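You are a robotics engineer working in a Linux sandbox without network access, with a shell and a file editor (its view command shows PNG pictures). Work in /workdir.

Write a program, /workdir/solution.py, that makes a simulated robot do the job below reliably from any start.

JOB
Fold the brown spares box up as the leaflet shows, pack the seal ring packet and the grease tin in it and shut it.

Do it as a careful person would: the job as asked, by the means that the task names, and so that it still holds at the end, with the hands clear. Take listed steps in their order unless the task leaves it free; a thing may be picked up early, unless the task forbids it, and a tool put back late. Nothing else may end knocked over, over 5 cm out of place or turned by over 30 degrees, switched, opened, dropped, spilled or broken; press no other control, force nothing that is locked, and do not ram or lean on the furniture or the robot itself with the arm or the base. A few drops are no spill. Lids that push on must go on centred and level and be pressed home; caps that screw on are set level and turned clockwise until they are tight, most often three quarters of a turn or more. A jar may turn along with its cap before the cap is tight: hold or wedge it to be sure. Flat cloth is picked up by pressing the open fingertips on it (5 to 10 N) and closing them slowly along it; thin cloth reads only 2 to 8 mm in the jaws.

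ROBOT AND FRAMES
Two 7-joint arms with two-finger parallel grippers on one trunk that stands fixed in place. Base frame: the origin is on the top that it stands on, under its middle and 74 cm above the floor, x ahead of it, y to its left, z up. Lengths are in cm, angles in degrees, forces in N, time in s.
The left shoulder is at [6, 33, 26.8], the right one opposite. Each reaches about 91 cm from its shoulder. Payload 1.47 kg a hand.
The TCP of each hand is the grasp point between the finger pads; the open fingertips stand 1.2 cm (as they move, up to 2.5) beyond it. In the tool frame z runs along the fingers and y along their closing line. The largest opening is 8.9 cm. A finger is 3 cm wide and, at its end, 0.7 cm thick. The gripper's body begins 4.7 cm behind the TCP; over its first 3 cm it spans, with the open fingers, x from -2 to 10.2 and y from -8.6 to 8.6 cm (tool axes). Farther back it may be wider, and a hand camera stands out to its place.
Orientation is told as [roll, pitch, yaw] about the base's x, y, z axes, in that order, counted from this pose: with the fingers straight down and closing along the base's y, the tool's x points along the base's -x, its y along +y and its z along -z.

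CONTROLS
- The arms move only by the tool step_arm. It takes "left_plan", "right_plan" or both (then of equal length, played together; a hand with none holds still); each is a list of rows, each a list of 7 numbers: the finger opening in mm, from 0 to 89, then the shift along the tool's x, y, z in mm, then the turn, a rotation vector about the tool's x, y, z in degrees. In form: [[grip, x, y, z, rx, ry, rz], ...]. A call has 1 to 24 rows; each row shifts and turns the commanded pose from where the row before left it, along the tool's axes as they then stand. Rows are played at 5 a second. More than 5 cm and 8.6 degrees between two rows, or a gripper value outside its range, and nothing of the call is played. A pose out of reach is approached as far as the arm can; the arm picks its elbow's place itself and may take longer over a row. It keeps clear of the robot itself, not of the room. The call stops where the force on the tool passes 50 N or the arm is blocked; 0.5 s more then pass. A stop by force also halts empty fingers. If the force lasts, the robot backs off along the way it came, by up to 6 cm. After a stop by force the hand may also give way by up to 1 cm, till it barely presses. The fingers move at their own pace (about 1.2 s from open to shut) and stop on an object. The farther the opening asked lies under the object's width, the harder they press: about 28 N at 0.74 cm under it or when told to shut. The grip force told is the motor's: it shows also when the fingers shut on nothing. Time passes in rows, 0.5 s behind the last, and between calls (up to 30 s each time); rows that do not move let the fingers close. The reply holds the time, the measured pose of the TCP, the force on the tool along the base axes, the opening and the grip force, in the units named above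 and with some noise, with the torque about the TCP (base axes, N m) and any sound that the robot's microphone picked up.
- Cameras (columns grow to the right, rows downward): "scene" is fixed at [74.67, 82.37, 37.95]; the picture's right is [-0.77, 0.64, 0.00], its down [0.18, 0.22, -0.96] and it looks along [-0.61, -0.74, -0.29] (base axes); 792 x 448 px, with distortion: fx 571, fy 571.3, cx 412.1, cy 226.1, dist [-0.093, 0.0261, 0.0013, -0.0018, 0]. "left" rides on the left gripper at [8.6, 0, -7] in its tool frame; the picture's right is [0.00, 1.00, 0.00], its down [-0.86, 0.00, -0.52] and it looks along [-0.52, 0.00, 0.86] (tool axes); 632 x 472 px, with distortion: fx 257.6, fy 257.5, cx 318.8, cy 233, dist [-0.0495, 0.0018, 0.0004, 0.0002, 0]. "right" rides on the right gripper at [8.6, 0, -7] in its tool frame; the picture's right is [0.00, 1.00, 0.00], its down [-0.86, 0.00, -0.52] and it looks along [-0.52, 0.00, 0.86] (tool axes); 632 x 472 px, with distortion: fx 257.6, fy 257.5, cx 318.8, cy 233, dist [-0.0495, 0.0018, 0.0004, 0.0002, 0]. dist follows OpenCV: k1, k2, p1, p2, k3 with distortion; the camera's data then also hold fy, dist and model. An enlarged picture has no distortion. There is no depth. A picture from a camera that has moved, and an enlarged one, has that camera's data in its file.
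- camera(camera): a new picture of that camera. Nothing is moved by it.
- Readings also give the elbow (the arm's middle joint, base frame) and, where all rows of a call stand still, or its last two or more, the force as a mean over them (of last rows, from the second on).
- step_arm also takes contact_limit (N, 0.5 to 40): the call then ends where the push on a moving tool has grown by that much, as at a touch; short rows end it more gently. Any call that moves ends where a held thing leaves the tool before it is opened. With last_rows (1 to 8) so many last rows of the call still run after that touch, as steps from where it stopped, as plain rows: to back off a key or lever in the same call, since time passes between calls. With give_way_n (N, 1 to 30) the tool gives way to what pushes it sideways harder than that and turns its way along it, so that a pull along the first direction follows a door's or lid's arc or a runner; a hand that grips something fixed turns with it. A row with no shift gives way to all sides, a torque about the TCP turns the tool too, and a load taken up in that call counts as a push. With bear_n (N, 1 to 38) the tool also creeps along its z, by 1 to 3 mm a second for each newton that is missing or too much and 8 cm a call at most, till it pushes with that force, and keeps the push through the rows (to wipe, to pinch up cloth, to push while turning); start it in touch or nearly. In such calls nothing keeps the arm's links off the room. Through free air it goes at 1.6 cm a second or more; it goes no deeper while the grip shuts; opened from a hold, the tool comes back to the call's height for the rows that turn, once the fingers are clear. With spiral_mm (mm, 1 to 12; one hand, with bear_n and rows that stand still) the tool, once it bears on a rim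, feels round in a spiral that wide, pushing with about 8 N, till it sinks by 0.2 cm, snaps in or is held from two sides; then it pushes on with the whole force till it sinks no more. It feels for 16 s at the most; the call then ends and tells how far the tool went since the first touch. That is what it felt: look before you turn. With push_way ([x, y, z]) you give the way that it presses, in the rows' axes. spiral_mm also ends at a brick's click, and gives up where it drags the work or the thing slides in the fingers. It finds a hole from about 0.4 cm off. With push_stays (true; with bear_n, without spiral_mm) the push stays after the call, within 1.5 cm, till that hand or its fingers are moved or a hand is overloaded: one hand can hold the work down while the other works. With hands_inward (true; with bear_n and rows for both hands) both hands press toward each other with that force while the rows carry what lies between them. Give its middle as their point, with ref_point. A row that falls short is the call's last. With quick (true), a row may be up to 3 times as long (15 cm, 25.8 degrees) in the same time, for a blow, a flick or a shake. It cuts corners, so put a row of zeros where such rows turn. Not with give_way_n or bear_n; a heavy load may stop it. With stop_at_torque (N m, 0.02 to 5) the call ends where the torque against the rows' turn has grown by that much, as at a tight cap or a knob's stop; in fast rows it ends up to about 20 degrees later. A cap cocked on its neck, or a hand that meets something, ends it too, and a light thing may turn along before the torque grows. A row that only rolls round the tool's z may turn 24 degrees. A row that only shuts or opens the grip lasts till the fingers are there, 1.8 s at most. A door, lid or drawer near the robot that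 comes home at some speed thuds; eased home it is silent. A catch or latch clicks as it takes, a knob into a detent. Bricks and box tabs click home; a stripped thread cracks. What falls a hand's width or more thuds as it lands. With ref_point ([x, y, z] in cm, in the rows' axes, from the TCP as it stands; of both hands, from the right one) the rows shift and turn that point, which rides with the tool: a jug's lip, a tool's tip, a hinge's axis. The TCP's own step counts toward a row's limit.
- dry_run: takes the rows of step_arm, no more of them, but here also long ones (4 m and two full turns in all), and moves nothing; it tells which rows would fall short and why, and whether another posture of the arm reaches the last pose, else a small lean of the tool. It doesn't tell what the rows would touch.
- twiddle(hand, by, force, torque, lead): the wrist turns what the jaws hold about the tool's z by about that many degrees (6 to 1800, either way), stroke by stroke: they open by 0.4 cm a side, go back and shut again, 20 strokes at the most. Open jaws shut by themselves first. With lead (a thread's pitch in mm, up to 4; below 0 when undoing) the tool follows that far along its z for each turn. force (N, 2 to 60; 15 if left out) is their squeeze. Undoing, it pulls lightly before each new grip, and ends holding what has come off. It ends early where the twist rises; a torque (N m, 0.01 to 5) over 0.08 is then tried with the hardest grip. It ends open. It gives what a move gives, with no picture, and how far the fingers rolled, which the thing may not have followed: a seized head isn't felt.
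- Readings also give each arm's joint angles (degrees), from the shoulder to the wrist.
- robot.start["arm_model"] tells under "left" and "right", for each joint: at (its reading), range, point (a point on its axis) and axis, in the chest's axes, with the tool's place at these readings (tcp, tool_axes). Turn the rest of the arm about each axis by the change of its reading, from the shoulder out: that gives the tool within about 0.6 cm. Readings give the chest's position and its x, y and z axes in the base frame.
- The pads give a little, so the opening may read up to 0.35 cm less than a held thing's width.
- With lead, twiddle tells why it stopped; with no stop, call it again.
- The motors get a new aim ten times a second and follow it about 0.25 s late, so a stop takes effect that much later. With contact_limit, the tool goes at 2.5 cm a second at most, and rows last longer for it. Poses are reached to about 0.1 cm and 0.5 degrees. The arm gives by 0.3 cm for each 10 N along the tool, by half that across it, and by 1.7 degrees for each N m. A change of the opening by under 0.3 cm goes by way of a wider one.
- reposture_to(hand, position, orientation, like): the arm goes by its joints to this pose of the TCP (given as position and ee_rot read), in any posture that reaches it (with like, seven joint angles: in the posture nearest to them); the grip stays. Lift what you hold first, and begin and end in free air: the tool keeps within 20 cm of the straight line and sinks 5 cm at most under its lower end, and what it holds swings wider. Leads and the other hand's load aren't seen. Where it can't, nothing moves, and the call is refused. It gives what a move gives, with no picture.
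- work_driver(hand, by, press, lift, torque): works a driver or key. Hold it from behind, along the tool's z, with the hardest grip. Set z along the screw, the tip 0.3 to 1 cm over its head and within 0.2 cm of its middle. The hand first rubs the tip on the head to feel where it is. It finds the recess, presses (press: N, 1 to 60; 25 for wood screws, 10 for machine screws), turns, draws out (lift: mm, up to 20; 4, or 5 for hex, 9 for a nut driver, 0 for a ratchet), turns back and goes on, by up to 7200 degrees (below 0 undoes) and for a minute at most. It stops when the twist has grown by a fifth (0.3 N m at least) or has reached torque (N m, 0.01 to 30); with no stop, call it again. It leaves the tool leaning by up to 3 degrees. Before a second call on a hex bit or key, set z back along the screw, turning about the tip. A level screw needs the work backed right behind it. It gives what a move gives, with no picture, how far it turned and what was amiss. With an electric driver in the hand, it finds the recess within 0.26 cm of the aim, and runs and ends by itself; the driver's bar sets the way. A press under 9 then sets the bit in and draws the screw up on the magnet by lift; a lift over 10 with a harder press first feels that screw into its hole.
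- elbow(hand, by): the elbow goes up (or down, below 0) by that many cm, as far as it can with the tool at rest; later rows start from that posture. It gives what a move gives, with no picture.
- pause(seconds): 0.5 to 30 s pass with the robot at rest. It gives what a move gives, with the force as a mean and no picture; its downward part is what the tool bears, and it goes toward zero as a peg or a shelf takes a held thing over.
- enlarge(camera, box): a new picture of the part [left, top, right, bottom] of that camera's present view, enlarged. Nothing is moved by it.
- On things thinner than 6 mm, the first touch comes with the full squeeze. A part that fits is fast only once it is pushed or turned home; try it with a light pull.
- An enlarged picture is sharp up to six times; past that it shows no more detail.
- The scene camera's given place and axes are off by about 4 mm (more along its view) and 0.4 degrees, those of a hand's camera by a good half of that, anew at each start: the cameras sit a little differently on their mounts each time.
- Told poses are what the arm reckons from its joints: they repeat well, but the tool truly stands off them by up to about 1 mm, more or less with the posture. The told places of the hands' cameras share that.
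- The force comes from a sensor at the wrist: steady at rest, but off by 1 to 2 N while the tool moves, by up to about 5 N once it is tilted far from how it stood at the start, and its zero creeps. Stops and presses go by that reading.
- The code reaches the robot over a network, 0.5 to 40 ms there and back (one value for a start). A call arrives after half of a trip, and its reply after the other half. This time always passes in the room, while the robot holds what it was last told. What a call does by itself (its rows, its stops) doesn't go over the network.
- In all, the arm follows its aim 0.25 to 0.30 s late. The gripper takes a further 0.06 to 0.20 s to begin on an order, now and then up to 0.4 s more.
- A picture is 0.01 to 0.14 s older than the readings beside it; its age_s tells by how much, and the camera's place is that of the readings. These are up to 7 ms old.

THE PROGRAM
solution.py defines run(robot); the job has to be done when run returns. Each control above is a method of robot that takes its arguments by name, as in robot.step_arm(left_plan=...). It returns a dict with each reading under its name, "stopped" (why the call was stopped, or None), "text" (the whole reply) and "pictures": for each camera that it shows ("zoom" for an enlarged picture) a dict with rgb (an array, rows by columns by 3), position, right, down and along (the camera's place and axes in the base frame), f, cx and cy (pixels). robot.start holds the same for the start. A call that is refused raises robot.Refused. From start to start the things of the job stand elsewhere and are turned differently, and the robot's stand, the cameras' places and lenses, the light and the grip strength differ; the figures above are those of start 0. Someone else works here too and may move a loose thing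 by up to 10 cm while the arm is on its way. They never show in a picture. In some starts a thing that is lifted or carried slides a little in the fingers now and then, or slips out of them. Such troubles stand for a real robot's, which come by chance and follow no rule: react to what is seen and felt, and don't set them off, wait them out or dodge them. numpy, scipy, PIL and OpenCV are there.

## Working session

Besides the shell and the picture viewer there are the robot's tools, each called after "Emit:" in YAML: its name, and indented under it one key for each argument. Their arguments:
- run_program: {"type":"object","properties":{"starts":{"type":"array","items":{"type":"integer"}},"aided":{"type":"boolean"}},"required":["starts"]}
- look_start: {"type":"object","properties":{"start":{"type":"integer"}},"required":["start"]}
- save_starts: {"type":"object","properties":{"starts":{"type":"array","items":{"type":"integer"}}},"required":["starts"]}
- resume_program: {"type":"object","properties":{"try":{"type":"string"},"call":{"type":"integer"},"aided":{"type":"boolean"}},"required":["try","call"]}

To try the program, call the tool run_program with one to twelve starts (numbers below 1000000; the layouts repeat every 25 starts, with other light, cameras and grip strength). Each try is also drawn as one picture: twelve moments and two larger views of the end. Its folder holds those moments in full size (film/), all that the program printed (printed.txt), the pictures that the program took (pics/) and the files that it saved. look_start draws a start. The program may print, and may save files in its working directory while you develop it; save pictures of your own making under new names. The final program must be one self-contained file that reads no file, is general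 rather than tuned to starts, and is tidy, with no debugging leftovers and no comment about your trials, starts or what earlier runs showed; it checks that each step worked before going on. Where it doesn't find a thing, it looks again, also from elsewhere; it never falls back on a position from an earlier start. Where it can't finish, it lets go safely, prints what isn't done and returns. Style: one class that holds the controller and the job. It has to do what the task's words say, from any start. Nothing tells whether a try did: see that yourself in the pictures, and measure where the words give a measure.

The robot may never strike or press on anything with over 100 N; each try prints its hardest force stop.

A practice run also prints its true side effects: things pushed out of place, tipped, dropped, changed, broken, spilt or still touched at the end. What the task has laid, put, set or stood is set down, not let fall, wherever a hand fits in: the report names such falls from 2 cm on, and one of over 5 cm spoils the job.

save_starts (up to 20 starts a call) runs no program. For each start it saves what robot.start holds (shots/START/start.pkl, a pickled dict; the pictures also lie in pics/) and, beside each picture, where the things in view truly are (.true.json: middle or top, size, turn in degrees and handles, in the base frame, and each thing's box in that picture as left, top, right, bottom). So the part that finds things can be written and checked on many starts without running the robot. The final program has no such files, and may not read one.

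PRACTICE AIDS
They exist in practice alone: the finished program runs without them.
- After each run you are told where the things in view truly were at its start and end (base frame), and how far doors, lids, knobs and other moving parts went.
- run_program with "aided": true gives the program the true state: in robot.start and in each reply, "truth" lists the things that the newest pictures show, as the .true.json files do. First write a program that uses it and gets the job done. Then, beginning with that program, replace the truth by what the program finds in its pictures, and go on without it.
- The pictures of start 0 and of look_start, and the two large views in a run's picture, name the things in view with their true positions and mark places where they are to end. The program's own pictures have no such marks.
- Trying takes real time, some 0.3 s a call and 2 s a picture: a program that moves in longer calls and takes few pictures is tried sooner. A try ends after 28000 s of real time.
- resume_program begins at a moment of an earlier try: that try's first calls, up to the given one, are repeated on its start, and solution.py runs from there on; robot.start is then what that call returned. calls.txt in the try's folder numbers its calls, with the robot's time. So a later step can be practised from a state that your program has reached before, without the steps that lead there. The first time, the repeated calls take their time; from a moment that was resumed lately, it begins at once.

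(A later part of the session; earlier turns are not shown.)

View /tmp/a.png

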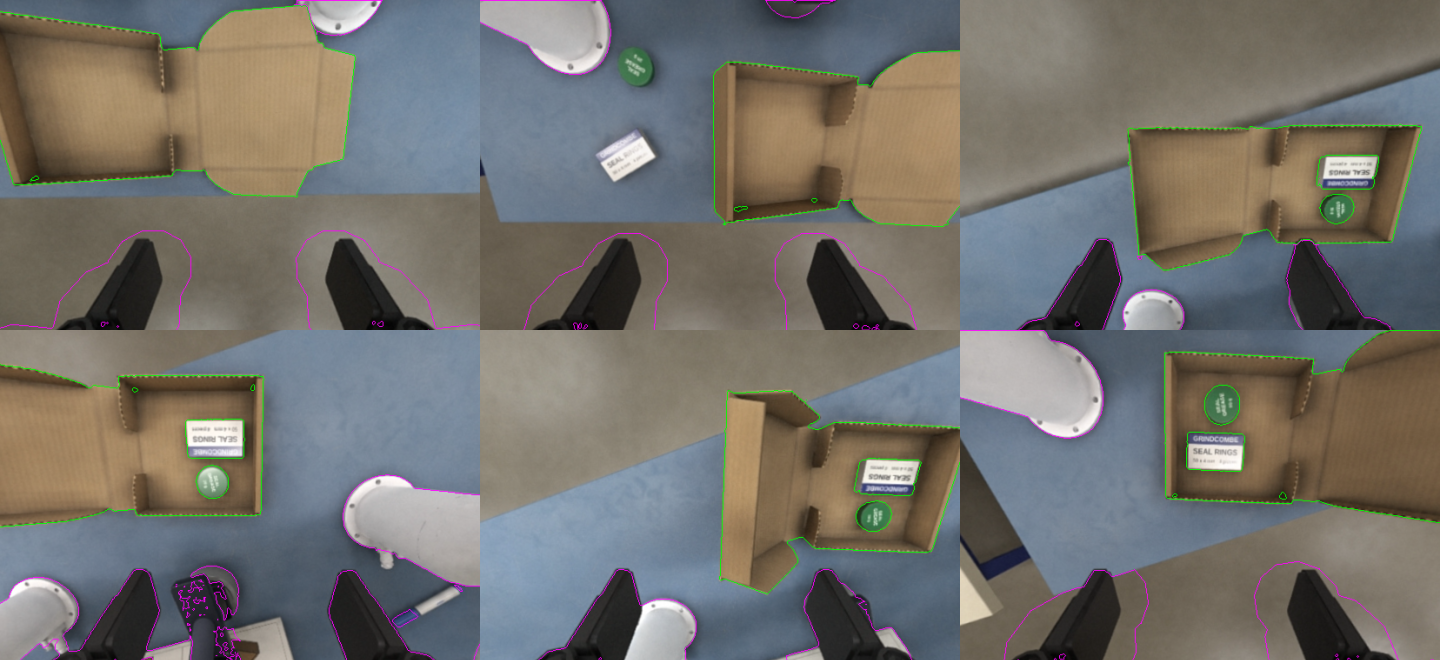

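```bash
cd /workdir && wc -l src/* dev/* 2>/dev/null | tail -40 && cat src/a_geo.py src/b_arm.py
```

```text
   300 src/a_geo.py
    91 src/b_arm.py
   144 src/c_mov.py
   151 src/d_plan.py
   164 src/e_vis.py
   221 src/f_fold.py
   149 src/g_pack.py
    79 src/h_job.py
    76 dev/base.py
    15 dev/cal.py
    83 dev/dbg.py
    20 dev/e1.py
    31 dev/e2.py
    21 dev/e3.py
    29 dev/e4.py
    13 dev/e5.py
    13 dev/e6.py
     8 dev/e7.py
     7 dev/e8.py
     9 dev/e9.py
    12 dev/ed.py
   139 dev/fold.py
    14 dev/hm.py
    35 dev/hz.py
    36 dev/kin.py
     4 dev/l
     5 dev/mk
   200 dev/mot.py
    19 dev/ov.py
    72 dev/plan.py
     1 dev/start.py
    26 dev/tv.py
    27 dev/vis.py
    20 dev/vw.py
  2234 total
"""Folds the spares box from its flat blank, packs the packet and the tin in it and shuts it.

Lengths are in cm, angles in degrees, forces in N and finger openings in mm. All handwork is written in the box frame:
its origin is the middle of the box's base, u runs across it away from the robot and v toward the lid.
"""
import re
from collections import Counter, namedtuple
from contextlib import suppress
from functools import partial
from itertools import chain, product
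from types import SimpleNamespace

import cv2
import numpy as np
from scipy import ndimage
from scipy.spatial.transform import Rotation

Pose = namedtuple('Pose', 'p R g')                          # TCP, tool axes, finger opening
Panel = namedtuple('Panel', 'parent out hinge outline')     # the crease lies `hinge` from the origin along `out`
Way = namedtuple('Way', 'style path key', defaults=[None])  # one way to play a role; only equal keys go together
Part = namedtuple('Part', 'hand style path key posture room cost balls')  # a way as one arm would go it
Step = namedtuple('Step', 'label done action item', defaults=[None])

HANDS = ('left', 'right')
OTHER = {'left': 'right', 'right': 'left'}
X, Y, Z = np.eye(3)
DOWN = np.diag([-1., 1., -1.])

# Balls that cover the right arm at zero readings, from its foot: (link, x, y, z, radius). The left is its mirror image.
LINK_BALLS = np.array([
    (0, 0, 0, 5, 5), (0, 0, 0, 10, 4.8), (0, 0, 0, 15, 4.8), (0, 0, 0, 21, 4.8), (0, 0, 0, 26.8, 6.8), (0, 0, 5, 26.8, 5),
    (1, 0, 10.5, 26.8, 5.3), (1, 0, 10.5, 33, 4.8), (1, 0, 10, 39, 5), (1, 0, 5, 39, 4.5), (1, 0, 0, 39.5, 5),
    (1, 0, 0, 46, 4.5), (2, 0, 0, 51, 6.5), (2, 5.25, 0, 56, 7), (2, 5.25, -4.5, 56, 6.6), (3, 5.25, -9, 56, 7),
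    (3, 1.5, -9, 60.5, 6.6), (3, -2.5, -8.5, 65, 6.8), (3, -2.5, -4, 65, 6.3), (3, -2.5, 0, 66, 6.6),
    (3, -2.5, 0, 72, 6.2), (4, -2.5, -1, 77, 4), (4, -2.5, -6, 83, 3.3), (4, -2.5, -6, 90.4, 4),
    (5, -2.5, 2, 90.4, 4.5), (5, -6, 3, 90.4, 4.2), (5, -10.1, 0, 89, 4.8), (5, -10.1, 0, 95, 4.3),
    (5, -10.1, 0, 100, 4.3)])
# Balls that cover a hand, in its tool frame: (x, y, z, radius, share of the opening that adds to y).
HAND_BALLS = np.array([
    (0, 2.2, -10, 3.6, 0), (0, -2.2, -10, 3.6, 0), (-3.8, 0, -10, 2.8, 0), (9.2, 0, -8, 2.9, 0), (6.5, 0, -12, 2, 0),
    (0, 3.3, -5.5, 2, .4), (0, -3.3, -5.5, 2, -.4), (0, .3, -2, 1.5, .5), (0, -.3, -2, 1.5, -.5),
    (0, 0, .3, 1.2, .5), (0, 0, .3, 1.2, -.5)])
LINKS, RADII = LINK_BALLS[:, 0].astype(int), np.r_[LINK_BALLS[:, 4], HAND_BALLS[:, 3]]
COLUMN, MOVING, UPPER_ARM, WRIST, HAND = slice(5), slice(5, None), slice(12), slice(22, 29), slice(29, None)
# The pole between the arms: (x, y, z, radius).
POLE_BALLS = np.array([(0, 0, 2, 4.9), (5.3, 0, 10, 3), (1.5, 0, 9, 3.5), (-3, 0, 10, 3), (-7, 0, 10, 3.5)]
                      + [(.2 - .268 * z, 0, 11.4 + z, 2.4) for z in range(3, 75, 3)])
FLANGE, ROOM_BEHIND, ELBOW_RESERVE = 6.3, 27, np.array([0, 0, 0, 8, 0, 0, 0])
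AMPLE, ENOUGH = 3., 1.  # room around the arms

# Maps of the table: cell size, the place of the first cell, and the place of every cell.
CELL, CORNER = .5, np.array([-40., -80.])
GRID = CORNER + CELL * np.stack(np.mgrid[:220, :320], -1)
LEVELS = np.arange(48, dtype='f')


def band(v0, v1, half0, half1):
    return np.array([(-half0, v0), (half0, v0), (half1, v1), (-half1, v1)], float)


def ring(radius, count):
    angles = np.linspace(0, 2 * np.pi, count, endpoint=False)
    return radius * np.c_[np.cos(angles), np.sin(angles)]


def blank_panels():
    """The panels of the flat blank, each after its parent."""
    ear = np.array([(9.43, 9.3), (14.2, 9.3), (14.2, 13.35), (13.2, 15.3), (9.43, 15.3)])
    wall = np.array([(9.15, -9.4), (14.36, -9.4), (14.36, 9.4), (9.15, 9.4)])
    wing = np.array([(8.65, 15.65), (10.65, 16.5), (11.85, 18), (13.1, 20.9), (13.1, 30.8), (8.65, 32.55)])
    panels = {'base': Panel(None, Y, 0, band(-9.65, 9.65, 9.15, 9.15)),
              'front wall': Panel('base', -Y, 9.65, band(-9.65, -14.95, 9.28, 9.28)),
              'wall top': Panel('front wall', -Y, 14.95, band(-14.95, -15.65, 9.28, 8.85)),
              'inner wall': Panel('wall top', -Y, 15.65, band(-15.65, -20.8, 8.85, 8.53)),
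              'back wall': Panel('base', Y, 9.65, band(9.65, 15, 9.1, 9.1)),
              'lid': Panel('back wall', Y, 15, band(15, 33.3, 8.68, 8.68)),
              'flap': Panel('lid', Y, 33.3, band(33.3, 37.7, 8.1, 6.95))}
    for side, s in (('far', 1), ('near', -1)):
        panels[f'{side} side'] = Panel('base', s * X, 9.15, wall * (s, 1))
        panels[f'{side} front ear'] = Panel(f'{side} side', -Y, 9.3, ear * (s, -1))
        panels[f'{side} back ear'] = Panel(f'{side} side', Y, 9.3, ear * (s, 1))
        panels[f'{side} wing'] = Panel('lid', s * X, 8.65, wing * (s, 1))
    return panels


def points_on(outline):
    """The corners of an outline and points 1 cm apart within it."""
    low, high = outline.min(0), outline.max(0)
    inner = [p for p in product(*map(np.arange, low + .1, high)) if cv2.pointPolygonTest(outline.astype('f'), p, 0) > 0]
    return np.r_[outline, inner]


PANELS = blank_panels()
WIDTH = {name: (panel.outline @ panel.out[:2]).max() - panel.hinge for name, panel in PANELS.items()}
SAMPLES = {name: points_on(panel.outline) for name, panel in PANELS.items()}
SIDES, WINGS = ('far side', 'near side'), ('far wing', 'near wing')
EARS = ('far front ear', 'far back ear', 'near back ear', 'near front ear')
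FRONT = ('front wall', 'wall top', 'inner wall')
BACK_CREASE = np.array([0, 9.65, .15])
CARD, RIM = .3, 5.5
ITEMS = {'seal ring packet': band(-2.6, 2.6, 4.25, 4.25), 'grease tin': ring(2.55, 16)}
ITEM_HEIGHT, ITEM_WIDTH = 1.8, 51
LEAFLET, LEAFLET_SLOPE = band(0, 20, 21, 21), 1.33


def cos(degrees):
    return np.cos(np.radians(degrees))


def sin(degrees):
    return np.sin(np.radians(degrees))


def heading(vector):
    return np.degrees(np.arctan2(vector[1], vector[0]))


def length(vectors):
    return np.linalg.norm(vectors, axis=-1)


def turn(axis, degrees):
    return cv2.Rodrigues(np.radians(degrees) * np.asarray(axis, float))[0]


def at_height(points, z):
    return np.concatenate([points, np.broadcast_to(z, points.shape[:-1])[..., None]], -1)


def slab(outline, height):
    return np.r_[at_height(outline, 0), at_height(outline, height)]


def placed(points, place):
    """Plane points as they lie at a place (x, y, turn), or at each of many places."""
    x, y, angle = np.asarray(place, float).T[..., None]
    u, v = points.T[:2]
    return np.stack([x + u * cos(angle) - v * sin(angle), y + u * sin(angle) + v * cos(angle)], -1)


def panel_frames(angles, tipped):
    """For each panel, the turn and shift from the flat blank to the folded box. Tipped, it lies on its back wall."""
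    R = turn(X, -angles['back wall'] * tipped)
    frames = {None: (R, BACK_CREASE - R @ BACK_CREASE)}
    for name, panel in PANELS.items():
        (R, t), crease = frames[panel.parent], panel.out * panel.hinge + Z * CARD / 2
        fold = turn((panel.out[1], -panel.out[0], 0), angles[name])
        frames[name] = R @ fold, t + R @ (crease - fold @ crease)
    return frames


def tip_length(opening):
    """How far the fingertips stand beyond the TCP."""
    return np.sqrt(30.25 - (opening / 20 - .8935) ** 2) - 3.004


def tool(tips, yaw, lean=(0, 0), opening=0, leading=0 * X):
    """The pose with the fingertips at `tips`, the camera toward `yaw` and the wrist leaning toward +u and +v.

    With `leading`, `tips` is the narrow side of the fingertips that faces that way, not their middle."""
    R = turn((-lean[1], lean[0], 0), 1) @ turn(Z, yaw + 180) @ DOWN
    return Pose(tips - R @ (1.5 * np.sign(R[:, 0] @ leading), 0, tip_length(opening)), R, opening)


def standing(pose):
    """The pose raised so that the lowest corner of the fingertips is where their middle was."""
    return shifted(pose, Z * (1.5 * abs(pose.R[2, 0]) + .65 * abs(pose.R[2, 1])))


def shifted(pose, by):
    return pose._replace(p=pose.p + by)


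def swung(pose, degrees):
    """The pose turned about the crease of the back wall, the way the tray tips up."""
    R = turn(X, -degrees)
    return Pose(BACK_CREASE + R @ (pose.p - BACK_CREASE), R @ pose.R, pose.g)


def pusher(name, style, r, z, inward=0):
    """Shut fingers whose narrow side faces a panel's crease from `r` outside it; style: (place along it, yaw, lean)."""
    (along, yaw, lean), out = style, PANELS[name].out
    across = abs(np.cross(out, Z))
    tips = out * (PANELS[name].hinge + r) + across * along + Z * z
    return tool(tips, heading(out) + yaw, across * lean - out * inward, leading=-out)


def pusher_styles(name):
    places = (26, 28.5, 23.5) if name in WINGS else (0, 4, -4, 7.5, -7.5)
    return [(along, yaw, lean) for lean in (0, 15, -15) for along in places for yaw in (0, 180)]


def bending(name, style, radius, angle):
    """The poses in which a corner of the fingertips bends an upright panel on to `angle`."""
    return [pusher(name, style, radius * cos(a) - .15 * sin(a), radius * sin(a) + .15) for a in np.linspace(90, angle, 7)]


def pinches(u, places, leans):
    """Poses with the open fingers astride the far or the near one of two upright panels."""
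    return [tool(np.array([s * u, v, 1.3]), yaw, (0, lean), 30)
            for s in (1, -1) for lean in leans for v in places for yaw in (90, -90)]


def between(a, b, count):
    twist = Rotation.from_matrix(a.R.T @ b.R).as_rotvec(degrees=True)
    return [Pose(a.p + (b.p - a.p) * k, a.R @ turn(twist, k), b.g) for k in np.arange(1, count + 1) / count]


def rows_needed(a, b, shift, degrees):
    angle = np.degrees(np.arccos(np.clip(((a.R * b.R).sum() - 1) / 2, -1, 1)))
    return int(np.ceil(max(1, length(b.p - a.p) / shift, angle / degrees)))


def hand_balls(opening):
    return HAND_BALLS[:, :3] + np.multiply.outer(opening, HAND_BALLS[:, 4] / 10)[..., None] * Y


def gap(a, radii_a, b, radii_b):
    """The least distance between two sets of balls."""
    square = (a * a).sum(-1)[..., :, None] + (b * b).sum(-1)[..., None, :] - 2 * a @ np.swapaxes(b, -1, -2)
    return (np.sqrt(np.maximum(square, 0)) - radii_a[:, None] - radii_b).min((-1, -2))


def cells(points):
    index = np.clip(np.round((points[..., :2] - CORNER) / CELL).astype(int), 0, np.array(GRID.shape[:2]) - 1)
    return index[..., 0], index[..., 1]


def drawn(shape, outlines):
    """A mask of the convex hulls of outlines, which are given as (column, row)."""
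    mask = np.zeros(shape, np.uint8)
    for outline in outlines:
        cv2.fillConvexPoly(mask, cv2.convexHull(np.round(outline * 16).astype(np.int32, order='C')), 1, shift=4)
    return mask


def covered(outlines):
    """The map cells under outlines."""
    return drawn(GRID.shape[:2], [((outline[:, :2] - CORNER) / CELL)[:, ::-1] for outline in outlines]) > 0


def distance_to(occupied):
    return ndimage.distance_transform_edt(~occupied) * CELL


def white_of(log):
    """A hand camera's colour cast, from its gripper's white body and the blue table, in a picture's logarithm."""
    white = np.median(log[-6:, 250:380], axis=(0, 1))
    red, green, blue = cv2.split(log - white)
    table = (red - blue)[(abs(red - blue + .35) < .18) & (green > -1.2)]
    return white + (X - Z) * (.35 * (np.median(table) + .33) if table.size > .05 * red.size else 0)


def project(view, points):
    local = (points - view.position) @ view.axes.T - view.mount
    return local[..., :2] / np.maximum(local[..., 2:], 1) * view.focus + view.centre


def silhouette(view, solids):
    return drawn(view.seen.shape, [project(view, solid) for solid in solids])


def from_above(views, kind, z):
    """A map of where `kind` is (above 0) and is not (below 0) seen at the height z."""
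    maps = [cv2.remap(view.evidence[kind], project(view, at_height(GRID, z)).astype('f'), None, cv2.INTER_LINEAR)
            for view in views]
    return np.clip(sum(maps), -1, 1)


def support(views, kind, solids):
    """How many more pixels speak for than against `kind` being where the solids are."""
    masks = [silhouette(view, solids) for view in views]
    return sum(cv2.mean(view.evidence[kind], mask)[0] * cv2.countNonZero(mask) for view, mask in zip(views, masks))


def best_match(evidence, outlines, surround, turns):
    """The share of agreeing cells, and the place, where a map best shows the outlines with nothing in their surround."""
    half, best = int(length(np.concatenate(outlines + surround)).max() / CELL) + 1, (-1, None)
    for angle in turns:
        inner, outer = (drawn((2 * half + 1,) * 2, [placed(o, (0, 0, angle))[:, ::-1] / CELL + half for o in shapes])
                        for shapes in (outlines, outlines + surround))
        score = cv2.filter2D(evidence.astype('f'), -1, (2. * inner - outer) / outer.sum(), borderType=cv2.BORDER_CONSTANT)
        if score.max() > best[0]:
            best = score.max(), np.r_[GRID.reshape(-1, 2)[score.argmax()], angle]
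    return best


def climb(score, values, steps, halvings):
    """Raises score(values) by ever smaller steps along one value at a time."""
    best = score(values)
    for scale in .5 ** np.arange(halvings + 1):
        before = None
        while before != best:
            before = best
            for step, sign in product(np.diag(steps), (scale, -scale)):
                while (tried := score(values + step * sign)) > best:
                    best, values = tried, values + step * sign
    return values



def distance_field(height):
    """For each level and map cell, the distance to what stands on a map of heights."""
    flat = np.array([cv2.distanceTransform((height <= z).astype('u1'), cv2.DIST_L2, 0) for z in LEVELS])
    flat = np.minimum(flat * CELL, 99) ** 2
    return np.sqrt([(flat[:k + 1] + LEVELS[k::-1, None, None] ** 2).min(0) for k in range(len(LEVELS))])


def free_around(field, points):
    return field[(np.clip(np.round(points[..., 2]).astype(int), 0, len(LEVELS) - 1), *cells(points))]


def arm_model(start, hand):
    """An arm's joints in the base frame, and its balls as they lie at the model's readings."""
    model = {key: np.array(value) for key, value in start['arm_model'][hand].items()}
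    chest, axes = np.array(start['chest position']), np.array(start['chest axes'])
    arm = SimpleNamespace(at=model['at'], limits=model['range'].T, point=model['point'] @ axes + chest,
                          axis=model['axis'] @ axes / length(model['axis'])[:, None],
                          tcp=model['tcp'] @ axes + chest, R=(model['tool_axes'] @ axes).T)
    arm.foot = arm.point[0, :2]
    R, t = link_frames(arm, np.zeros((1, 7)))
    centres = LINK_BALLS[:, 1:4] * (1, -np.sign(arm.foot[1]), 1) + np.r_[arm.foot, 0]
    arm.balls = np.einsum('bji,bj->bi', R[0, LINKS], centres - t[0, LINKS])
    return arm


def link_frames(arm, postures):
    """For each posture and link, its turn and shift from the model's readings."""
    angles, skew = (postures - arm.at)[..., None, None], np.cross(np.eye(3), arm.axis[:, None])
    R = np.eye(3) + sin(angles) * skew + (1 - cos(angles)) * (skew @ skew)
    t = arm.point - np.einsum('njab,jb->nja', R, arm.point)
    for j in range(1, 7):
        t[:, j] = t[:, j - 1] + np.einsum('nab,nb->na', R[:, j - 1], t[:, j])
        R[:, j] = R[:, j - 1] @ R[:, j]
    return R, t


def tool_of(arm, frames):
    R, t = frames
    return R[:, 6] @ arm.tcp + t[:, 6], R[:, 6] @ arm.R


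def solve(arm, p, R, postures, rounds):
    """The postures nearest to the given ones that bring the tool to p and R, and by how much they miss."""
    for left in range(rounds, -1, -1):
        frames = link_frames(arm, postures)
        tcp, axes = tool_of(arm, frames)
        twist = np.cross(axes, R, axis=-2).sum(-1) / 2
        angle = np.arctan2(length(twist), ((axes * R).sum((1, 2)) - 1) / 2)
        error = np.c_[(p - tcp) / 30, twist * (angle / (length(twist) + 1e-9))[:, None]]
        if not left:
            return postures, length(error)
        points, pivots = (np.einsum('njab,jb->nja', frames[0], vectors) for vectors in (arm.point, arm.axis))
        rates = np.concatenate([np.cross(pivots, tcp[:, None] - points - frames[1]) / 30, pivots], 2)
        step = rates @ np.linalg.solve(rates.transpose(0, 2, 1) @ rates + 1e-4 * np.eye(6), error[..., None])
        step = np.degrees(step[..., 0])
        postures = np.clip(postures + step / np.maximum(1, abs(step).max(1, keepdims=True) / 25), *arm.limits)


def arm_balls(arm, postures, opening):
    R, t = link_frames(arm, postures)
    tcp, axes = tool_of(arm, (R, t))
    return np.concatenate([np.einsum('nkab,kb->nka', R[:, LINKS], arm.balls) + t[:, LINKS],
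                           hand_balls(opening) @ axes.transpose(0, 2, 1) + tcp[:, None]], 1)


def clearance(arm, postures, opening, field, others):
    """Each posture's room: to other balls, to itself (twice), in a field, over the table, behind, to the joints' ends."""
    balls = arm_balls(arm, postures, opening)
    moving, radii, upper = balls[:, MOVING], RADII[MOVING], (balls[:, UPPER_ARM], RADII[UPPER_ARM])
    slack = np.minimum(postures - arm.limits[0], arm.limits[1] - ELBOW_RESERVE - postures)
    return np.c_[gap(moving, radii, others[:, :3], others[:, 3]),
                 gap(balls[:, WRIST], RADII[WRIST], *upper) - 2,
                 gap(balls[:, HAND], RADII[HAND], *upper),
                 (free_around(field, moving) - radii).min(1),
                 (moving[..., 2] - radii)[:, :-4].min(1) + 1,
                 (moving[..., 0] - radii).min(1) + ROOM_BEHIND,
                 slack.min(1) / 4 - .5]


def distinct(groups, postures, merit, most):
    """The indices of the best few postures of each group that differ clearly from one another."""
    chosen = []
    for group in np.unique(groups):
        left = np.flatnonzero(groups == group)
        for _ in range(most):
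            if len(left):
                chosen.append(left[merit[left].argmax()])
                left = left[abs(postures[left] - postures[chosen[-1]]).max(1) > 18]
    return np.array(chosen, int)
```

```bash
cd /workdir && cat src/c_mov.py src/d_plan.py
```

```text
class BoxPacker:
    """The controller and the job."""

    def __init__(self, robot):
        self.robot, self.reading = robot, robot.start
        self.random = np.random.default_rng(0)
        self.arm = {hand: arm_model(robot.start, hand) for hand in HANDS}
        self.aim = {hand: self.measured(hand) for hand in HANDS}
        self.zero = {hand: np.zeros(3) for hand in HANDS}   # the force read in free air
        self.mount = {hand: np.zeros(3) for hand in HANDS}  # how far a camera sits off its told place
        self.white = {}                                     # each camera's colour cast
        self.place, self.mirror = np.zeros(3), 1            # of the box: x, y, turn; -1 if the lid lies to the right
        self.angle = dict.fromkeys(PANELS, 0.)
        self.tipped = self.locked = self.carrying = False
        self.clicks = 0
        self.items, self.packed = dict.fromkeys(ITEMS), set()
        self.leaflet = None
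        self.table = np.ones(GRID.shape[:2], bool)
        self.unknown = self.table.copy()                    # where something tall may stand
        self.room = self.airspace = None

    # ---- Frames and readings ----

    def frame(self, place):
        return turn(Z, place[2]) * (self.mirror, 1, 1), np.r_[place[:2], 0]

    def world(self, pose):
        axes, origin = self.frame(self.place)
        return Pose(axes @ pose.p + origin, axes @ pose.R * (1, self.mirror, 1), pose.g)

    def local(self, pose):
        axes, origin = self.frame(self.place)
        return Pose((pose.p - origin) @ axes, axes.T @ pose.R * (1, self.mirror, 1), pose.g)

    def measured(self, hand):
        R = Rotation.from_euler('xyz', self.reading[f'{hand}_ee_rot'], degrees=True).as_matrix() @ DOWN
        return Pose(np.array(self.reading[f'{hand}_position']), R, np.clip(10 * self.reading[f'{hand}_opening'], 0, 89))

    def here(self, hand):
        return self.local(self.aim[hand])

    def force(self, hand):
        return (self.reading[f'{hand}_contact_force'] - self.zero[hand]) @ self.frame(self.place)[0]

    def posture(self, hand):
        return np.array([self.reading[f'{hand}_joint angles']])

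    def body(self, hand, posture=None):
        """An arm's balls: (x, y, z, radius)."""
        posture = self.posture(hand) if posture is None else posture
        return np.c_[arm_balls(self.arm[hand], posture, self.aim[hand].g)[0], RADII]

    def take_bearings(self):
        """Counts further moves from where the hands really are."""
        self.aim = {hand: self.measured(hand)._replace(g=self.aim[hand].g) for hand in HANDS}

    # ---- Moving ----

    def play(self, rows, **options):
        """Plays up to 24 rows of poses in the base frame. Returns why the call was stopped, or None."""
        plans = {f'{hand}_plan': [] for hand in rows[0]}
        for row in rows:
            for hand, pose in row.items():
                before, self.aim[hand] = self.aim[hand], pose
                twist = Rotation.from_matrix(before.R.T @ pose.R).as_rotvec(degrees=True)
                plans[f'{hand}_plan'].append(np.r_[pose.g, 10 * (pose.p - before.p) @ before.R, twist].tolist())
        self.reading = self.robot.step_arm(**plans, **options)
        self.clicks += sum(line.count('click') for line in self.reading['text'].splitlines() if 'heard' in line)
        if self.reading['stopped']:
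            self.take_bearings()
        return self.reading['stopped']

    def move(self, paths, pace=4.5, **options):
        """Moves the hands in step through their poses, `pace` cm a row. Returns whether a touch ended the move."""
        rows = [self.aim]
        for k in range(max(map(len, paths.values()))):
            legs = {hand: (rows[-1][hand], self.world(path[min(k, len(path) - 1)])) for hand, path in paths.items()}
            count = max(rows_needed(*leg, pace, 8) for leg in legs.values())
            rows += [dict(zip(legs, poses)) for poses in zip(*(between(*leg, count) for leg in legs.values()))]
        for first in range(1, len(rows), 24):
            stop = self.play(rows[first:first + 24], **options)
            if stop and 'held thing' in stop and not self.carrying:
                rest = rows[min(first + int(re.search(r'\d+', stop)[0]), len(rows) - 1):]
                return self.move({hand: [self.local(row[hand]) for row in rest] for hand in paths}, pace, **options)
            if stop and 'contact_limit' in options and 'held thing' not in stop:
                return True
            if stop:
                raise RuntimeError(stop)
            if any(length(self.measured(hand).p - self.aim[hand].p) > 1 + length(self.force(hand)) / 10 for hand in paths):
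                raise RuntimeError('an arm fell short')
        return False

    def grip(self, hand, opening):
        """Opens or shuts the fingers and returns the opening that they reach."""
        self.move({hand: [self.here(hand)._replace(g=opening)]})
        return self.measured(hand).g

    def wait(self, seconds):
        self.reading = self.robot.pause(seconds=seconds)

    def descend(self, parts):
        """Feels the way down to just above the first poses."""
        self.take_bearings()
        if self.move({part.hand: [shifted(part.path[0], Z * .6)] for part in parts}, contact_limit=6):
            raise RuntimeError('something is in the way')
        self.take_bearings()
        self.zero = {hand: np.array(self.reading[f'{hand}_contact_force']) for hand in HANDS}

    def nudge(self, ways, newtons, stiffness, most):
        """Steps hands along their ways till they push with this force, or have gone `most`. Returns how far they went."""
        went = 0
        for _ in range(6):
            missing = newtons + np.mean([self.force(hand) @ way for hand, way in ways.items()])
            if abs(missing) < 1 or went >= most:
                break
            step = min(missing / stiffness, most - went)
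            self.move({hand: [shifted(self.here(hand), way * step)] for hand, way in ways.items()}, .3)
            went += step
        return went

    def press(self, hand, pose, newtons):
        """Sets the fingertips down at a pose and presses straight down there."""
        self.move({hand: [shifted(pose, Z * -.1)]}, .3)
        for _ in range(5):
            excess = self.force(hand) - Z * newtons
            if abs(excess).max() < 1.8:
                break
            if self.here(hand).p[2] < pose.p[2] - 1.2:
                raise RuntimeError('there is nothing firm under the fingers')
            self.move({hand: [shifted(self.here(hand), excess * (.02, .02, .025))]}, .3)

    def retreat(self):
        """Lets go of what is pinched and lifts the hands into free air."""
        self.take_bearings()
        self.carrying = False
        for hand in HANDS:
            if self.measured(hand).g > self.aim[hand].g + 1.5:
                self.grip(hand, min(89, self.measured(hand).g + 22))
        self.map_room()
        tops = {hand: self.local(self.hover(self.aim[hand])) for hand in HANDS}
        if any(tops[hand].p[2] > self.aim[hand].p[2] + .5 for hand in HANDS):
            self.move({hand: [tops[hand]] for hand in HANDS}, 2)

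    # ---- Planning ----

    def heights(self, without):
        """A map of the heights of all that stands on the table, but for the box and the named items."""
        feet = np.min([length(GRID - arm.foot) for arm in self.arm.values()], 0)
        items = {name: covered([placed(ITEMS[name], place)]) for name, place in self.items.items() if place is not None}
        doubtful = self.unknown & (feet > 20) & np.all([distance_to(item) > 9 for item in items.values()], 0)
        height = np.maximum(34. * doubtful, 1.5 * (feet < FLANGE))
        for name in items.keys() - set(without):
            height[items[name]] = ITEM_HEIGHT + 1
        if self.leaflet is not None:
            board = covered([placed(LEAFLET, self.leaflet)])
            height[board] = .5 + LEAFLET_SLOPE * (GRID[board] - self.leaflet[:2]) @ turn(Z, self.leaflet[2])[:2, 1]
        return height

    def box_points(self):
        """Points all over the box as it is folded now."""
        frames = panel_frames(self.angle, self.tipped)
        return np.concatenate([at_height(SAMPLES[name], CARD) @ frames[name][0].T + frames[name][1] for name in PANELS])

    def map_room(self, without=()):
        """Maps what a working hand has to keep off (room) and what a travelling one has to (airspace)."""
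        height, (axes, origin) = self.heights(without), self.frame(self.place)
        self.room = distance_field(height)
        box = self.box_points() @ axes.T + origin
        np.maximum.at(height, cells(box), box[:, 2] + 1)
        self.airspace = distance_field(np.maximum(height, RIM + 1))

    def hover(self, pose):
        """The lowest pose straight above the given one from which the hand is free to travel."""
        balls = hand_balls(pose.g) @ pose.R.T + pose.p + LEVELS[:, None, None] * Z
        free = (free_around(self.airspace, balls) - RADII[HAND]).min(1) > 2.7
        return shifted(pose, Z * free.argmax())

    def candidates(self, hand, ways, seeds=36):
        """The best few postures in which an arm can follow each way, with their room and their balls on the way."""
        arm, fixed = self.arm[hand], np.r_[POLE_BALLS, self.body(OTHER[hand])[COLUMN]]
        paths = [[self.world(pose) for pose in way.path] for way in ways]
        stages = list(zip(*([self.hover(path[0]), *path, self.hover(path[-1])] for path in paths)))
        which = np.repeat(range(len(ways)), seeds)
        q = self.random.uniform(*arm.limits * .8, (len(which), 7))
        q[::seeds] = self.posture(hand)
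        room, track = np.full(len(q), AMPLE), np.zeros((len(q), 0, 8))
        for k, stage in enumerate(stages):
            legs = list(zip(stages[max(0, k - 1)], stage))
            count = max(rows_needed(*leg, 5, 20) for leg in legs)
            for poses in zip(*(between(*leg, count) for leg in legs)):
                p, R, opening = (np.array(values)[which] for values in zip(*poses))
                before, (q, miss) = q, solve(arm, p, R, q, 3 if k else 22)
                room = np.min([room, clearance(arm, q, opening, self.room if k else self.airspace, fixed).min(1),
                               6 - 2000 * miss, 12 - abs(q - before).max(1) / 4 * bool(k)], 0)
            track = np.concatenate([track, np.c_[q, opening][:, None]], 1)
            cost = abs(track[:, 0, :7] - self.posture(hand)).sum(1) / 1000 + .5 * which / len(ways)
            keep = distinct(which, q, room - cost, 6 if k == len(stages) - 1 else 14)
            which, q, room, track, cost = (values[keep[room[keep] > -1]] for values in (which, q, room, track, cost))
        balls = np.stack([arm_balls(arm, stage[:, :7], stage[:, 7]) for stage in track.transpose(1, 0, 2)], 1)
        return [Part(hand, *ways[which[i]], track[i, :1, :7], room[i], cost[i], balls[i]) for i in range(len(q))]

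    def plan(self, roles):
        """Shares out two roles among the hands. Returns the least room on the way and a part for each role."""
        pairs = [(a, b) for hand in HANDS if all(roles) for a, b in
                 product(self.candidates(hand, roles[0]), self.candidates(OTHER[hand], roles[1]))
                 if a.key == b.key]
        best, result = -9, (-9, None)
        for a, b in sorted(pairs, key=lambda pair: sum(part.cost for part in pair) - min(part.room for part in pair)):
            if min(a.room, b.room) - a.cost - b.cost <= best:
                break
            stages = np.arange(max(len(a.balls), len(b.balls)) - 1)
            balls_a, balls_b = (part.balls[np.r_[np.minimum(stages, len(part.balls) - 2), -1]] for part in (a, b))
            room = min(a.room, b.room, gap(balls_a, RADII, balls_b, RADII).min() - 1)
            if room - a.cost - b.cost > best:
                best, result = room - a.cost - b.cost, (room, (a, b))
        return result

    def route(self, hand, start, goal, other, direct):
        """Postures that take an arm from start to goal by straight joint moves while the other one stands at `other`."""
        arm, others = self.arm[hand], np.r_[POLE_BALLS, self.body(OTHER[hand], other)]
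        room = partial(clearance, arm, opening=self.aim[hand].g, field=self.airspace, others=others)
        need = np.minimum((6, 3, 3, 2, 2, 2, .5), room(np.r_[start, goal]).min(0) - .3)
        shares = np.linspace(0, 1, 22)[:, None]

        def free(a, b):
            q = (a[:, None] * (1 - shares) + b[:, None] * shares).reshape(-1, 7)
            p = tool_of(arm, link_frames(arm, q))[0].reshape(-1, len(shares), 3)
            straight = length(p - p[:, :1] * (1 - shares) - p[:, -1:] * shares) < 17
            level = p[..., 2] > p[:, [0, -1], 2].min(1, keepdims=True) - 4
            return (straight & level & (room(q) > need).all(1).reshape(level.shape)).all(1)

        if room(goal).min() < -1:
            return None
        if direct and free(start, goal)[0]:
            return [(hand, goal)]
        for spread in 15, 25, 40, 60, 80:
            share = self.random.uniform(0, 1, (1500, 1))
            stops = start * (1 - share) + goal * share + self.random.normal(0, spread, (len(share), 7))
            p, R = tool_of(arm, link_frames(arm, stops))
            stops = stops[(abs(p - (30, 0, 35)) < (24, 52, 25)).all(1) & (R[:, 2, 2] < 0)]
            stops = stops[(room(stops) > need + 1).all(1)][:80]
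            ways = sorted(product(stops[free(start, stops), None], stops[free(stops, goal), None]),
                          key=lambda way: np.sqrt(abs(np.diff([start, *way, goal], axis=0)).max(2)).sum())
            for a, b in ways[:100]:
                if free(a, b)[0]:
                    return [(hand, a), (hand, b), (hand, goal)]
        return None

    def itinerary(self, goals, direct):
        """The joint moves that bring both arms to their goals, one after the other; one may first have to make way."""
        orders = goals, goals[::-1]
        aside = ([(part.hand, part.posture), *order] for order in orders for part in
                 sorted(self.candidates(order[1][0], self.idle()), key=lambda part: part.cost - part.room)[:2])
        for order in chain(orders, aside):
            now, moves = {hand: self.posture(hand) for hand in HANDS}, []
            for hand, goal in order:
                leg = self.route(hand, now[hand], goal, now[OTHER[hand]], direct)
                if leg is None:
                    break
                now[hand], moves = goal, moves + leg
            else:
                return moves
        return []

    def travel(self, parts, direct):
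        """Brings the arms into the parts' postures. Returns whether they got there."""
        if any(abs(self.aim[part.hand].g - part.path[0].g) > 3 for part in parts):
            self.move({part.hand: [self.here(part.hand)._replace(g=part.path[0].g)] for part in parts})
        for hand, posture in self.itinerary([(part.hand, part.posture) for part in parts], direct):
            if abs(self.posture(hand) - posture).max() > 1:
                (p,), (R,) = tool_of(self.arm[hand], link_frames(self.arm[hand], posture))
                orientation = Rotation.from_matrix(R @ DOWN).as_euler('xyz', degrees=True)
                with suppress(self.robot.Refused):
                    self.reading = self.robot.reposture_to(hand=hand, position=p.tolist(), like=posture[0].tolist(),
                                                           orientation=orientation.tolist())
                self.take_bearings()
            if abs(self.posture(hand) - posture).max() > 12:
                return False
        return all(abs(self.posture(part.hand) - part.posture).max() <= 12 for part in parts)

    def engage(self, roles, parts=None):
        """Brings both hands to hover over the beginnings of their roles, and returns their parts."""
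        for attempt in range(6):
            if attempt or parts is None:
                parts = self.plan(roles)[1]
            if parts and self.travel(sorted(parts, key=lambda part: part.hand, reverse=attempt % 2), attempt < 2):
                return parts
        raise RuntimeError('the arms find no way there')

    def idle(self):
        """The role of a hand that keeps out of the way."""
        return [Way(None, [self.local(tool(np.array([27, y, 32]), yaw, opening=89))])
                for yaw in (180, 0, 90, -90) for y in (32, -32)]
```

```bash
cd /workdir && cat src/e_vis.py
```

```text
    # ---- Seeing ----

    def picture(self, hand):
        """A hand camera's view: per pixel, the evidence for card, table and each item, and none where the robot is."""
        shot = self.robot.camera(camera=hand)['pictures'][hand]
        view = SimpleNamespace(position=np.array(shot['position']), mount=self.mount[hand],
                               axes=np.array([shot['right'], shot['down'], shot['along']]),
                               focus=np.array([shot['f'], shot.get('fy', shot['f'])]),
                               centre=np.array([shot['cx'], shot['cy']]), seen=np.ones(shot['rgb'].shape[:2], bool))
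        log = np.log(cv2.GaussianBlur(shot['rgb'].astype('f'), (0, 0), .8) + 4)
        log -= self.white.setdefault(hand, white_of(log))
        lens = np.r_[np.c_[np.diag(view.focus), view.centre], [Z]]
        red, green, blue = cv2.split(cv2.undistort(log, lens, np.array(shot.get('dist', np.zeros(5)), float)))
        warmth, greenness, window = red - blue, green - (red + blue) / 2, np.ones((7, 7))
        warm, cold = np.minimum(cv2.dilate(warmth, window), .48), cv2.erode(warmth, window)
        card = np.clip((warmth - np.minimum((warm + cold) / 2, .31)) / np.maximum((warm - cold) / 2, .08), -1, 1)
        card[(warm < .34) | (green < -1.6) | (abs(greenness - .07) > .13)] = -1
        table = (abs(warmth + .39) < .2) & (abs(greenness) < .075)
        tin = (greenness > .11) & (warmth < .15)
        coloured = table | tin | (card > 0) | (warm > .34) & (cold < -.2)
        view.seen[405:] = False
        view.seen = view.seen & (silhouette(view, self.robot_discs(view)) == 0) | coloured
        evidence = {'card': card, 'table': table * 2. - 1, 'grease tin': tin * 2. - 1,
                    'seal ring packet': np.where(coloured, -1, green > -.6)}
        view.evidence = {kind: (values * view.seen).astype('f') for kind, values in evidence.items()}
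        return self.without_leaflet(view)

    def robot_discs(self, view):
        """The outlines of the robot's balls and feet as a camera sees them."""
        discs = [slab(ring(FLANGE + .5, 16) + self.arm[hand].foot, 1.5) for hand in HANDS]
        for *centre, radius in np.concatenate([POLE_BALLS] + [self.body(hand) for hand in HANDS]):
            ray, radius = centre - view.position, radius + .7
            if length(ray) > radius + 1 and ray @ view.axes[2] > .25 * length(ray):
                across = np.linalg.svd(ray[None])[2][1:]
                discs.append(centre + ring(radius / np.sqrt(1 - (radius / length(ray)) ** 2), 12) @ across)
        return discs

    def without_leaflet(self, view):
        """The view without the evidence that the leaflet's paper and drawings would give for the packet and for card."""
        if self.leaflet is not None:
            board = silhouette(view, [at_height(placed(LEAFLET, self.leaflet), LEAFLET[:, 1] * LEAFLET_SLOPE)]) > 0
            patches, _ = ndimage.label(view.evidence['card'] > 0)
            view.evidence['card'][board & ~np.isin(patches, patches[~board])] = -1
            view.evidence['seal ring packet'][board] = 0
        return view

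    def look(self, yaws=(0, 180), places=(-7, 22), height=29, pitch=15):
        """Brings both hand cameras over the box, or over places along it, and returns their views."""
        out = max(0, 21 - self.place[0])
        self.engage([[Way(yaw, [tool(np.array([out + u - 6.5 * cos(yaw), v, height]), yaw, (-pitch * cos(yaw), 0), 89)])
                      for u in offsets for yaw in yaws] for v, offsets in zip(places, ((-2, 3, 8), (3, 8)))])
        return [self.picture(hand) for hand in HANDS]

    def box_solids(self, place, angles, tipped):
        frames, (axes, origin) = panel_frames(angles, tipped), self.frame(place)
        return [(slab(panel.outline, CARD) @ frames[name][0].T + frames[name][1]) @ axes.T + origin
                for name, panel in PANELS.items()]

    def fit_box(self, views, place, tipped, creases):
        """The place and the angles of the named creases that fit the views best, and how well they do.

        What the views don't show stays as it is expected."""
        start = np.r_[place, [self.angle[name] for name in creases]]
        steps = np.r_[1, 1, 2, np.full(len(creases), 8)]

        def state(values):
            return values[:3], {**self.angle, **dict(zip(creases, np.clip(values[3:], -4, 130)))}, tipped

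        def score(values):
            return support(views, 'card', self.box_solids(*state(values))) - 15 * abs((values - start) / steps).sum()

        values = np.r_[climb(lambda first: score(np.r_[first, start[3:]]), start[:3], steps[:3], 1), start[3:]]
        for index in range(3, len(values)):
            others = [np.r_[values[:index], angle, values[index + 1:]] for angle in range(0, 105, 15)]
            values = max([values] + others, key=score)
        values = climb(score, values, steps, 4)
        return score(values), state(values)

    def agreement(self, views):
        """The share of the box's expected outline that is seen as card, less the share that is seen as something else."""
        solids = self.box_solids(self.place, self.angle, self.tipped)
        inside = np.concatenate([view.evidence['card'][silhouette(view, solids) > 0] for view in views])
        return inside.sum() / (abs(inside).sum() + 300)

    def survey(self):
        """Finds the blank, the table and the leaflet; the blank seen from two sides shows how the cameras sit."""
        for height in (34, 42):
            views = self.look((180,), (-20, 20), height, 35) + self.look((0,), (-20, 20), height)
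            outlines = [panel.outline for panel in PANELS.values()]
            share, place = best_match(from_above(views, 'card', CARD), outlines, [], range(-90, 270, 5))
            if share > .6:
                break
        else:
            raise RuntimeError('no flat box blank is in sight')

        def score(values):
            self.mount['left'][:], self.mount['right'][:] = values[3:6], values[6:]
            solids = self.box_solids(values[:3], self.angle, False)
            return support(views, 'card', solids) - 100 * (values[3:] ** 2).sum()

        values = climb(score, np.r_[place, np.zeros(6)], np.r_[.4, .4, 1, np.full(6, .2)], 3)
        score(values)
        self.place, self.mirror = values[:3], np.sign(cos(values[2]))
        blank = covered(self.box_solids(self.place, self.angle, False))
        bare = from_above(views, 'table', 0)
        table = ndimage.binary_opening(bare > 0, iterations=3)
        patches, _ = ndimage.label(table | ndimage.binary_dilation(blank, iterations=4))
        top = GRID[table & (patches == patches[cells(self.place)])]
        self.table = ((GRID >= top.min(0)) & (GRID <= top.max(0))).all(-1)
        paper = np.where(ndimage.binary_dilation(blank), -1, -bare) * self.table
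        share, place = best_match(paper, [band(0, 3, 21, 21)], [band(-2, 3, 26, 26)], range(0, 360, 2))
        self.leaflet = place if share > .25 else None
        self.find_items([self.without_leaflet(view) for view in views])
        items = covered([placed(ITEMS[name] * 1.6, place) for name, place in self.items.items() if place is not None])
        self.bare = ndimage.binary_closing(table | blank | items, iterations=2)
        beside = self.table.any(1, keepdims=True) & (abs(GRID[..., 1]) > 40)
        self.unknown = ndimage.binary_opening(~self.bare, iterations=5) & beside

    def inspect(self):
        """Measures where the box and the items are and how far each crease is folded."""
        creases = [name for name in PANELS if name != 'base' and not (self.locked and name in SIDES + EARS + FRONT[1:])]
        for height in (29, 40):
            views = self.look(height=height)
            states = (False, True) if self.angle['back wall'] > 12 else (False,)
            fits = [self.fit_box(views, self.place, tipped, creases) for tipped in states]
            self.place, self.angle, self.tipped = max(fits, key=lambda fit: fit[0])[1]
            if self.agreement(views) > .75:
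                self.locked &= self.angle['front wall'] > 72
                return self.find_items(views)
        raise RuntimeError('the box is not in sight')

    def find_item(self, views, name):
        """The item's place in these views, or None."""
        outline = ITEMS[name]
        turns = range(0, 180, 10) if len(outline) == 4 else [0]
        evidence = from_above(views, name, ITEM_HEIGHT) * self.table
        share, place = best_match(evidence, [outline], [outline * 1.4], turns)
        if share < .6:
            return None
        return climb(lambda at: support(views, name, [slab(placed(outline, at), ITEM_HEIGHT)]), place, (.4, .4, 4), 3)

    def find_items(self, views):
        for name, before in self.items.items():
            place = self.find_item(views, name)
            if place is not None:
                self.items[name] = place
                self.packed.discard(name)
                if self.locked and abs(self.in_box_frame(place)[:2]).max() < 7:
                    self.packed.add(name)
            elif before is not None and name not in self.packed and from_above(views, 'table', 0)[cells(before)] > 0:
                self.items[name] = None

    def undisturbed(self, item):
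        """Whether a glance shows the box, and the item to be taken, where they were. If not, they are found anew."""
        views = [self.picture(hand) for hand in HANDS]
        place = self.fit_box(views, self.place, self.tipped, [])[1][0]
        if (abs(place - self.place) > (1, 1, 4)).any():
            self.inspect()
            return False
        if item is None:
            return True
        before, self.items[item] = self.items[item], self.find_item(views, item)
        return self.items[item] is not None and length(self.items[item][:2] - before[:2]) < .4
```

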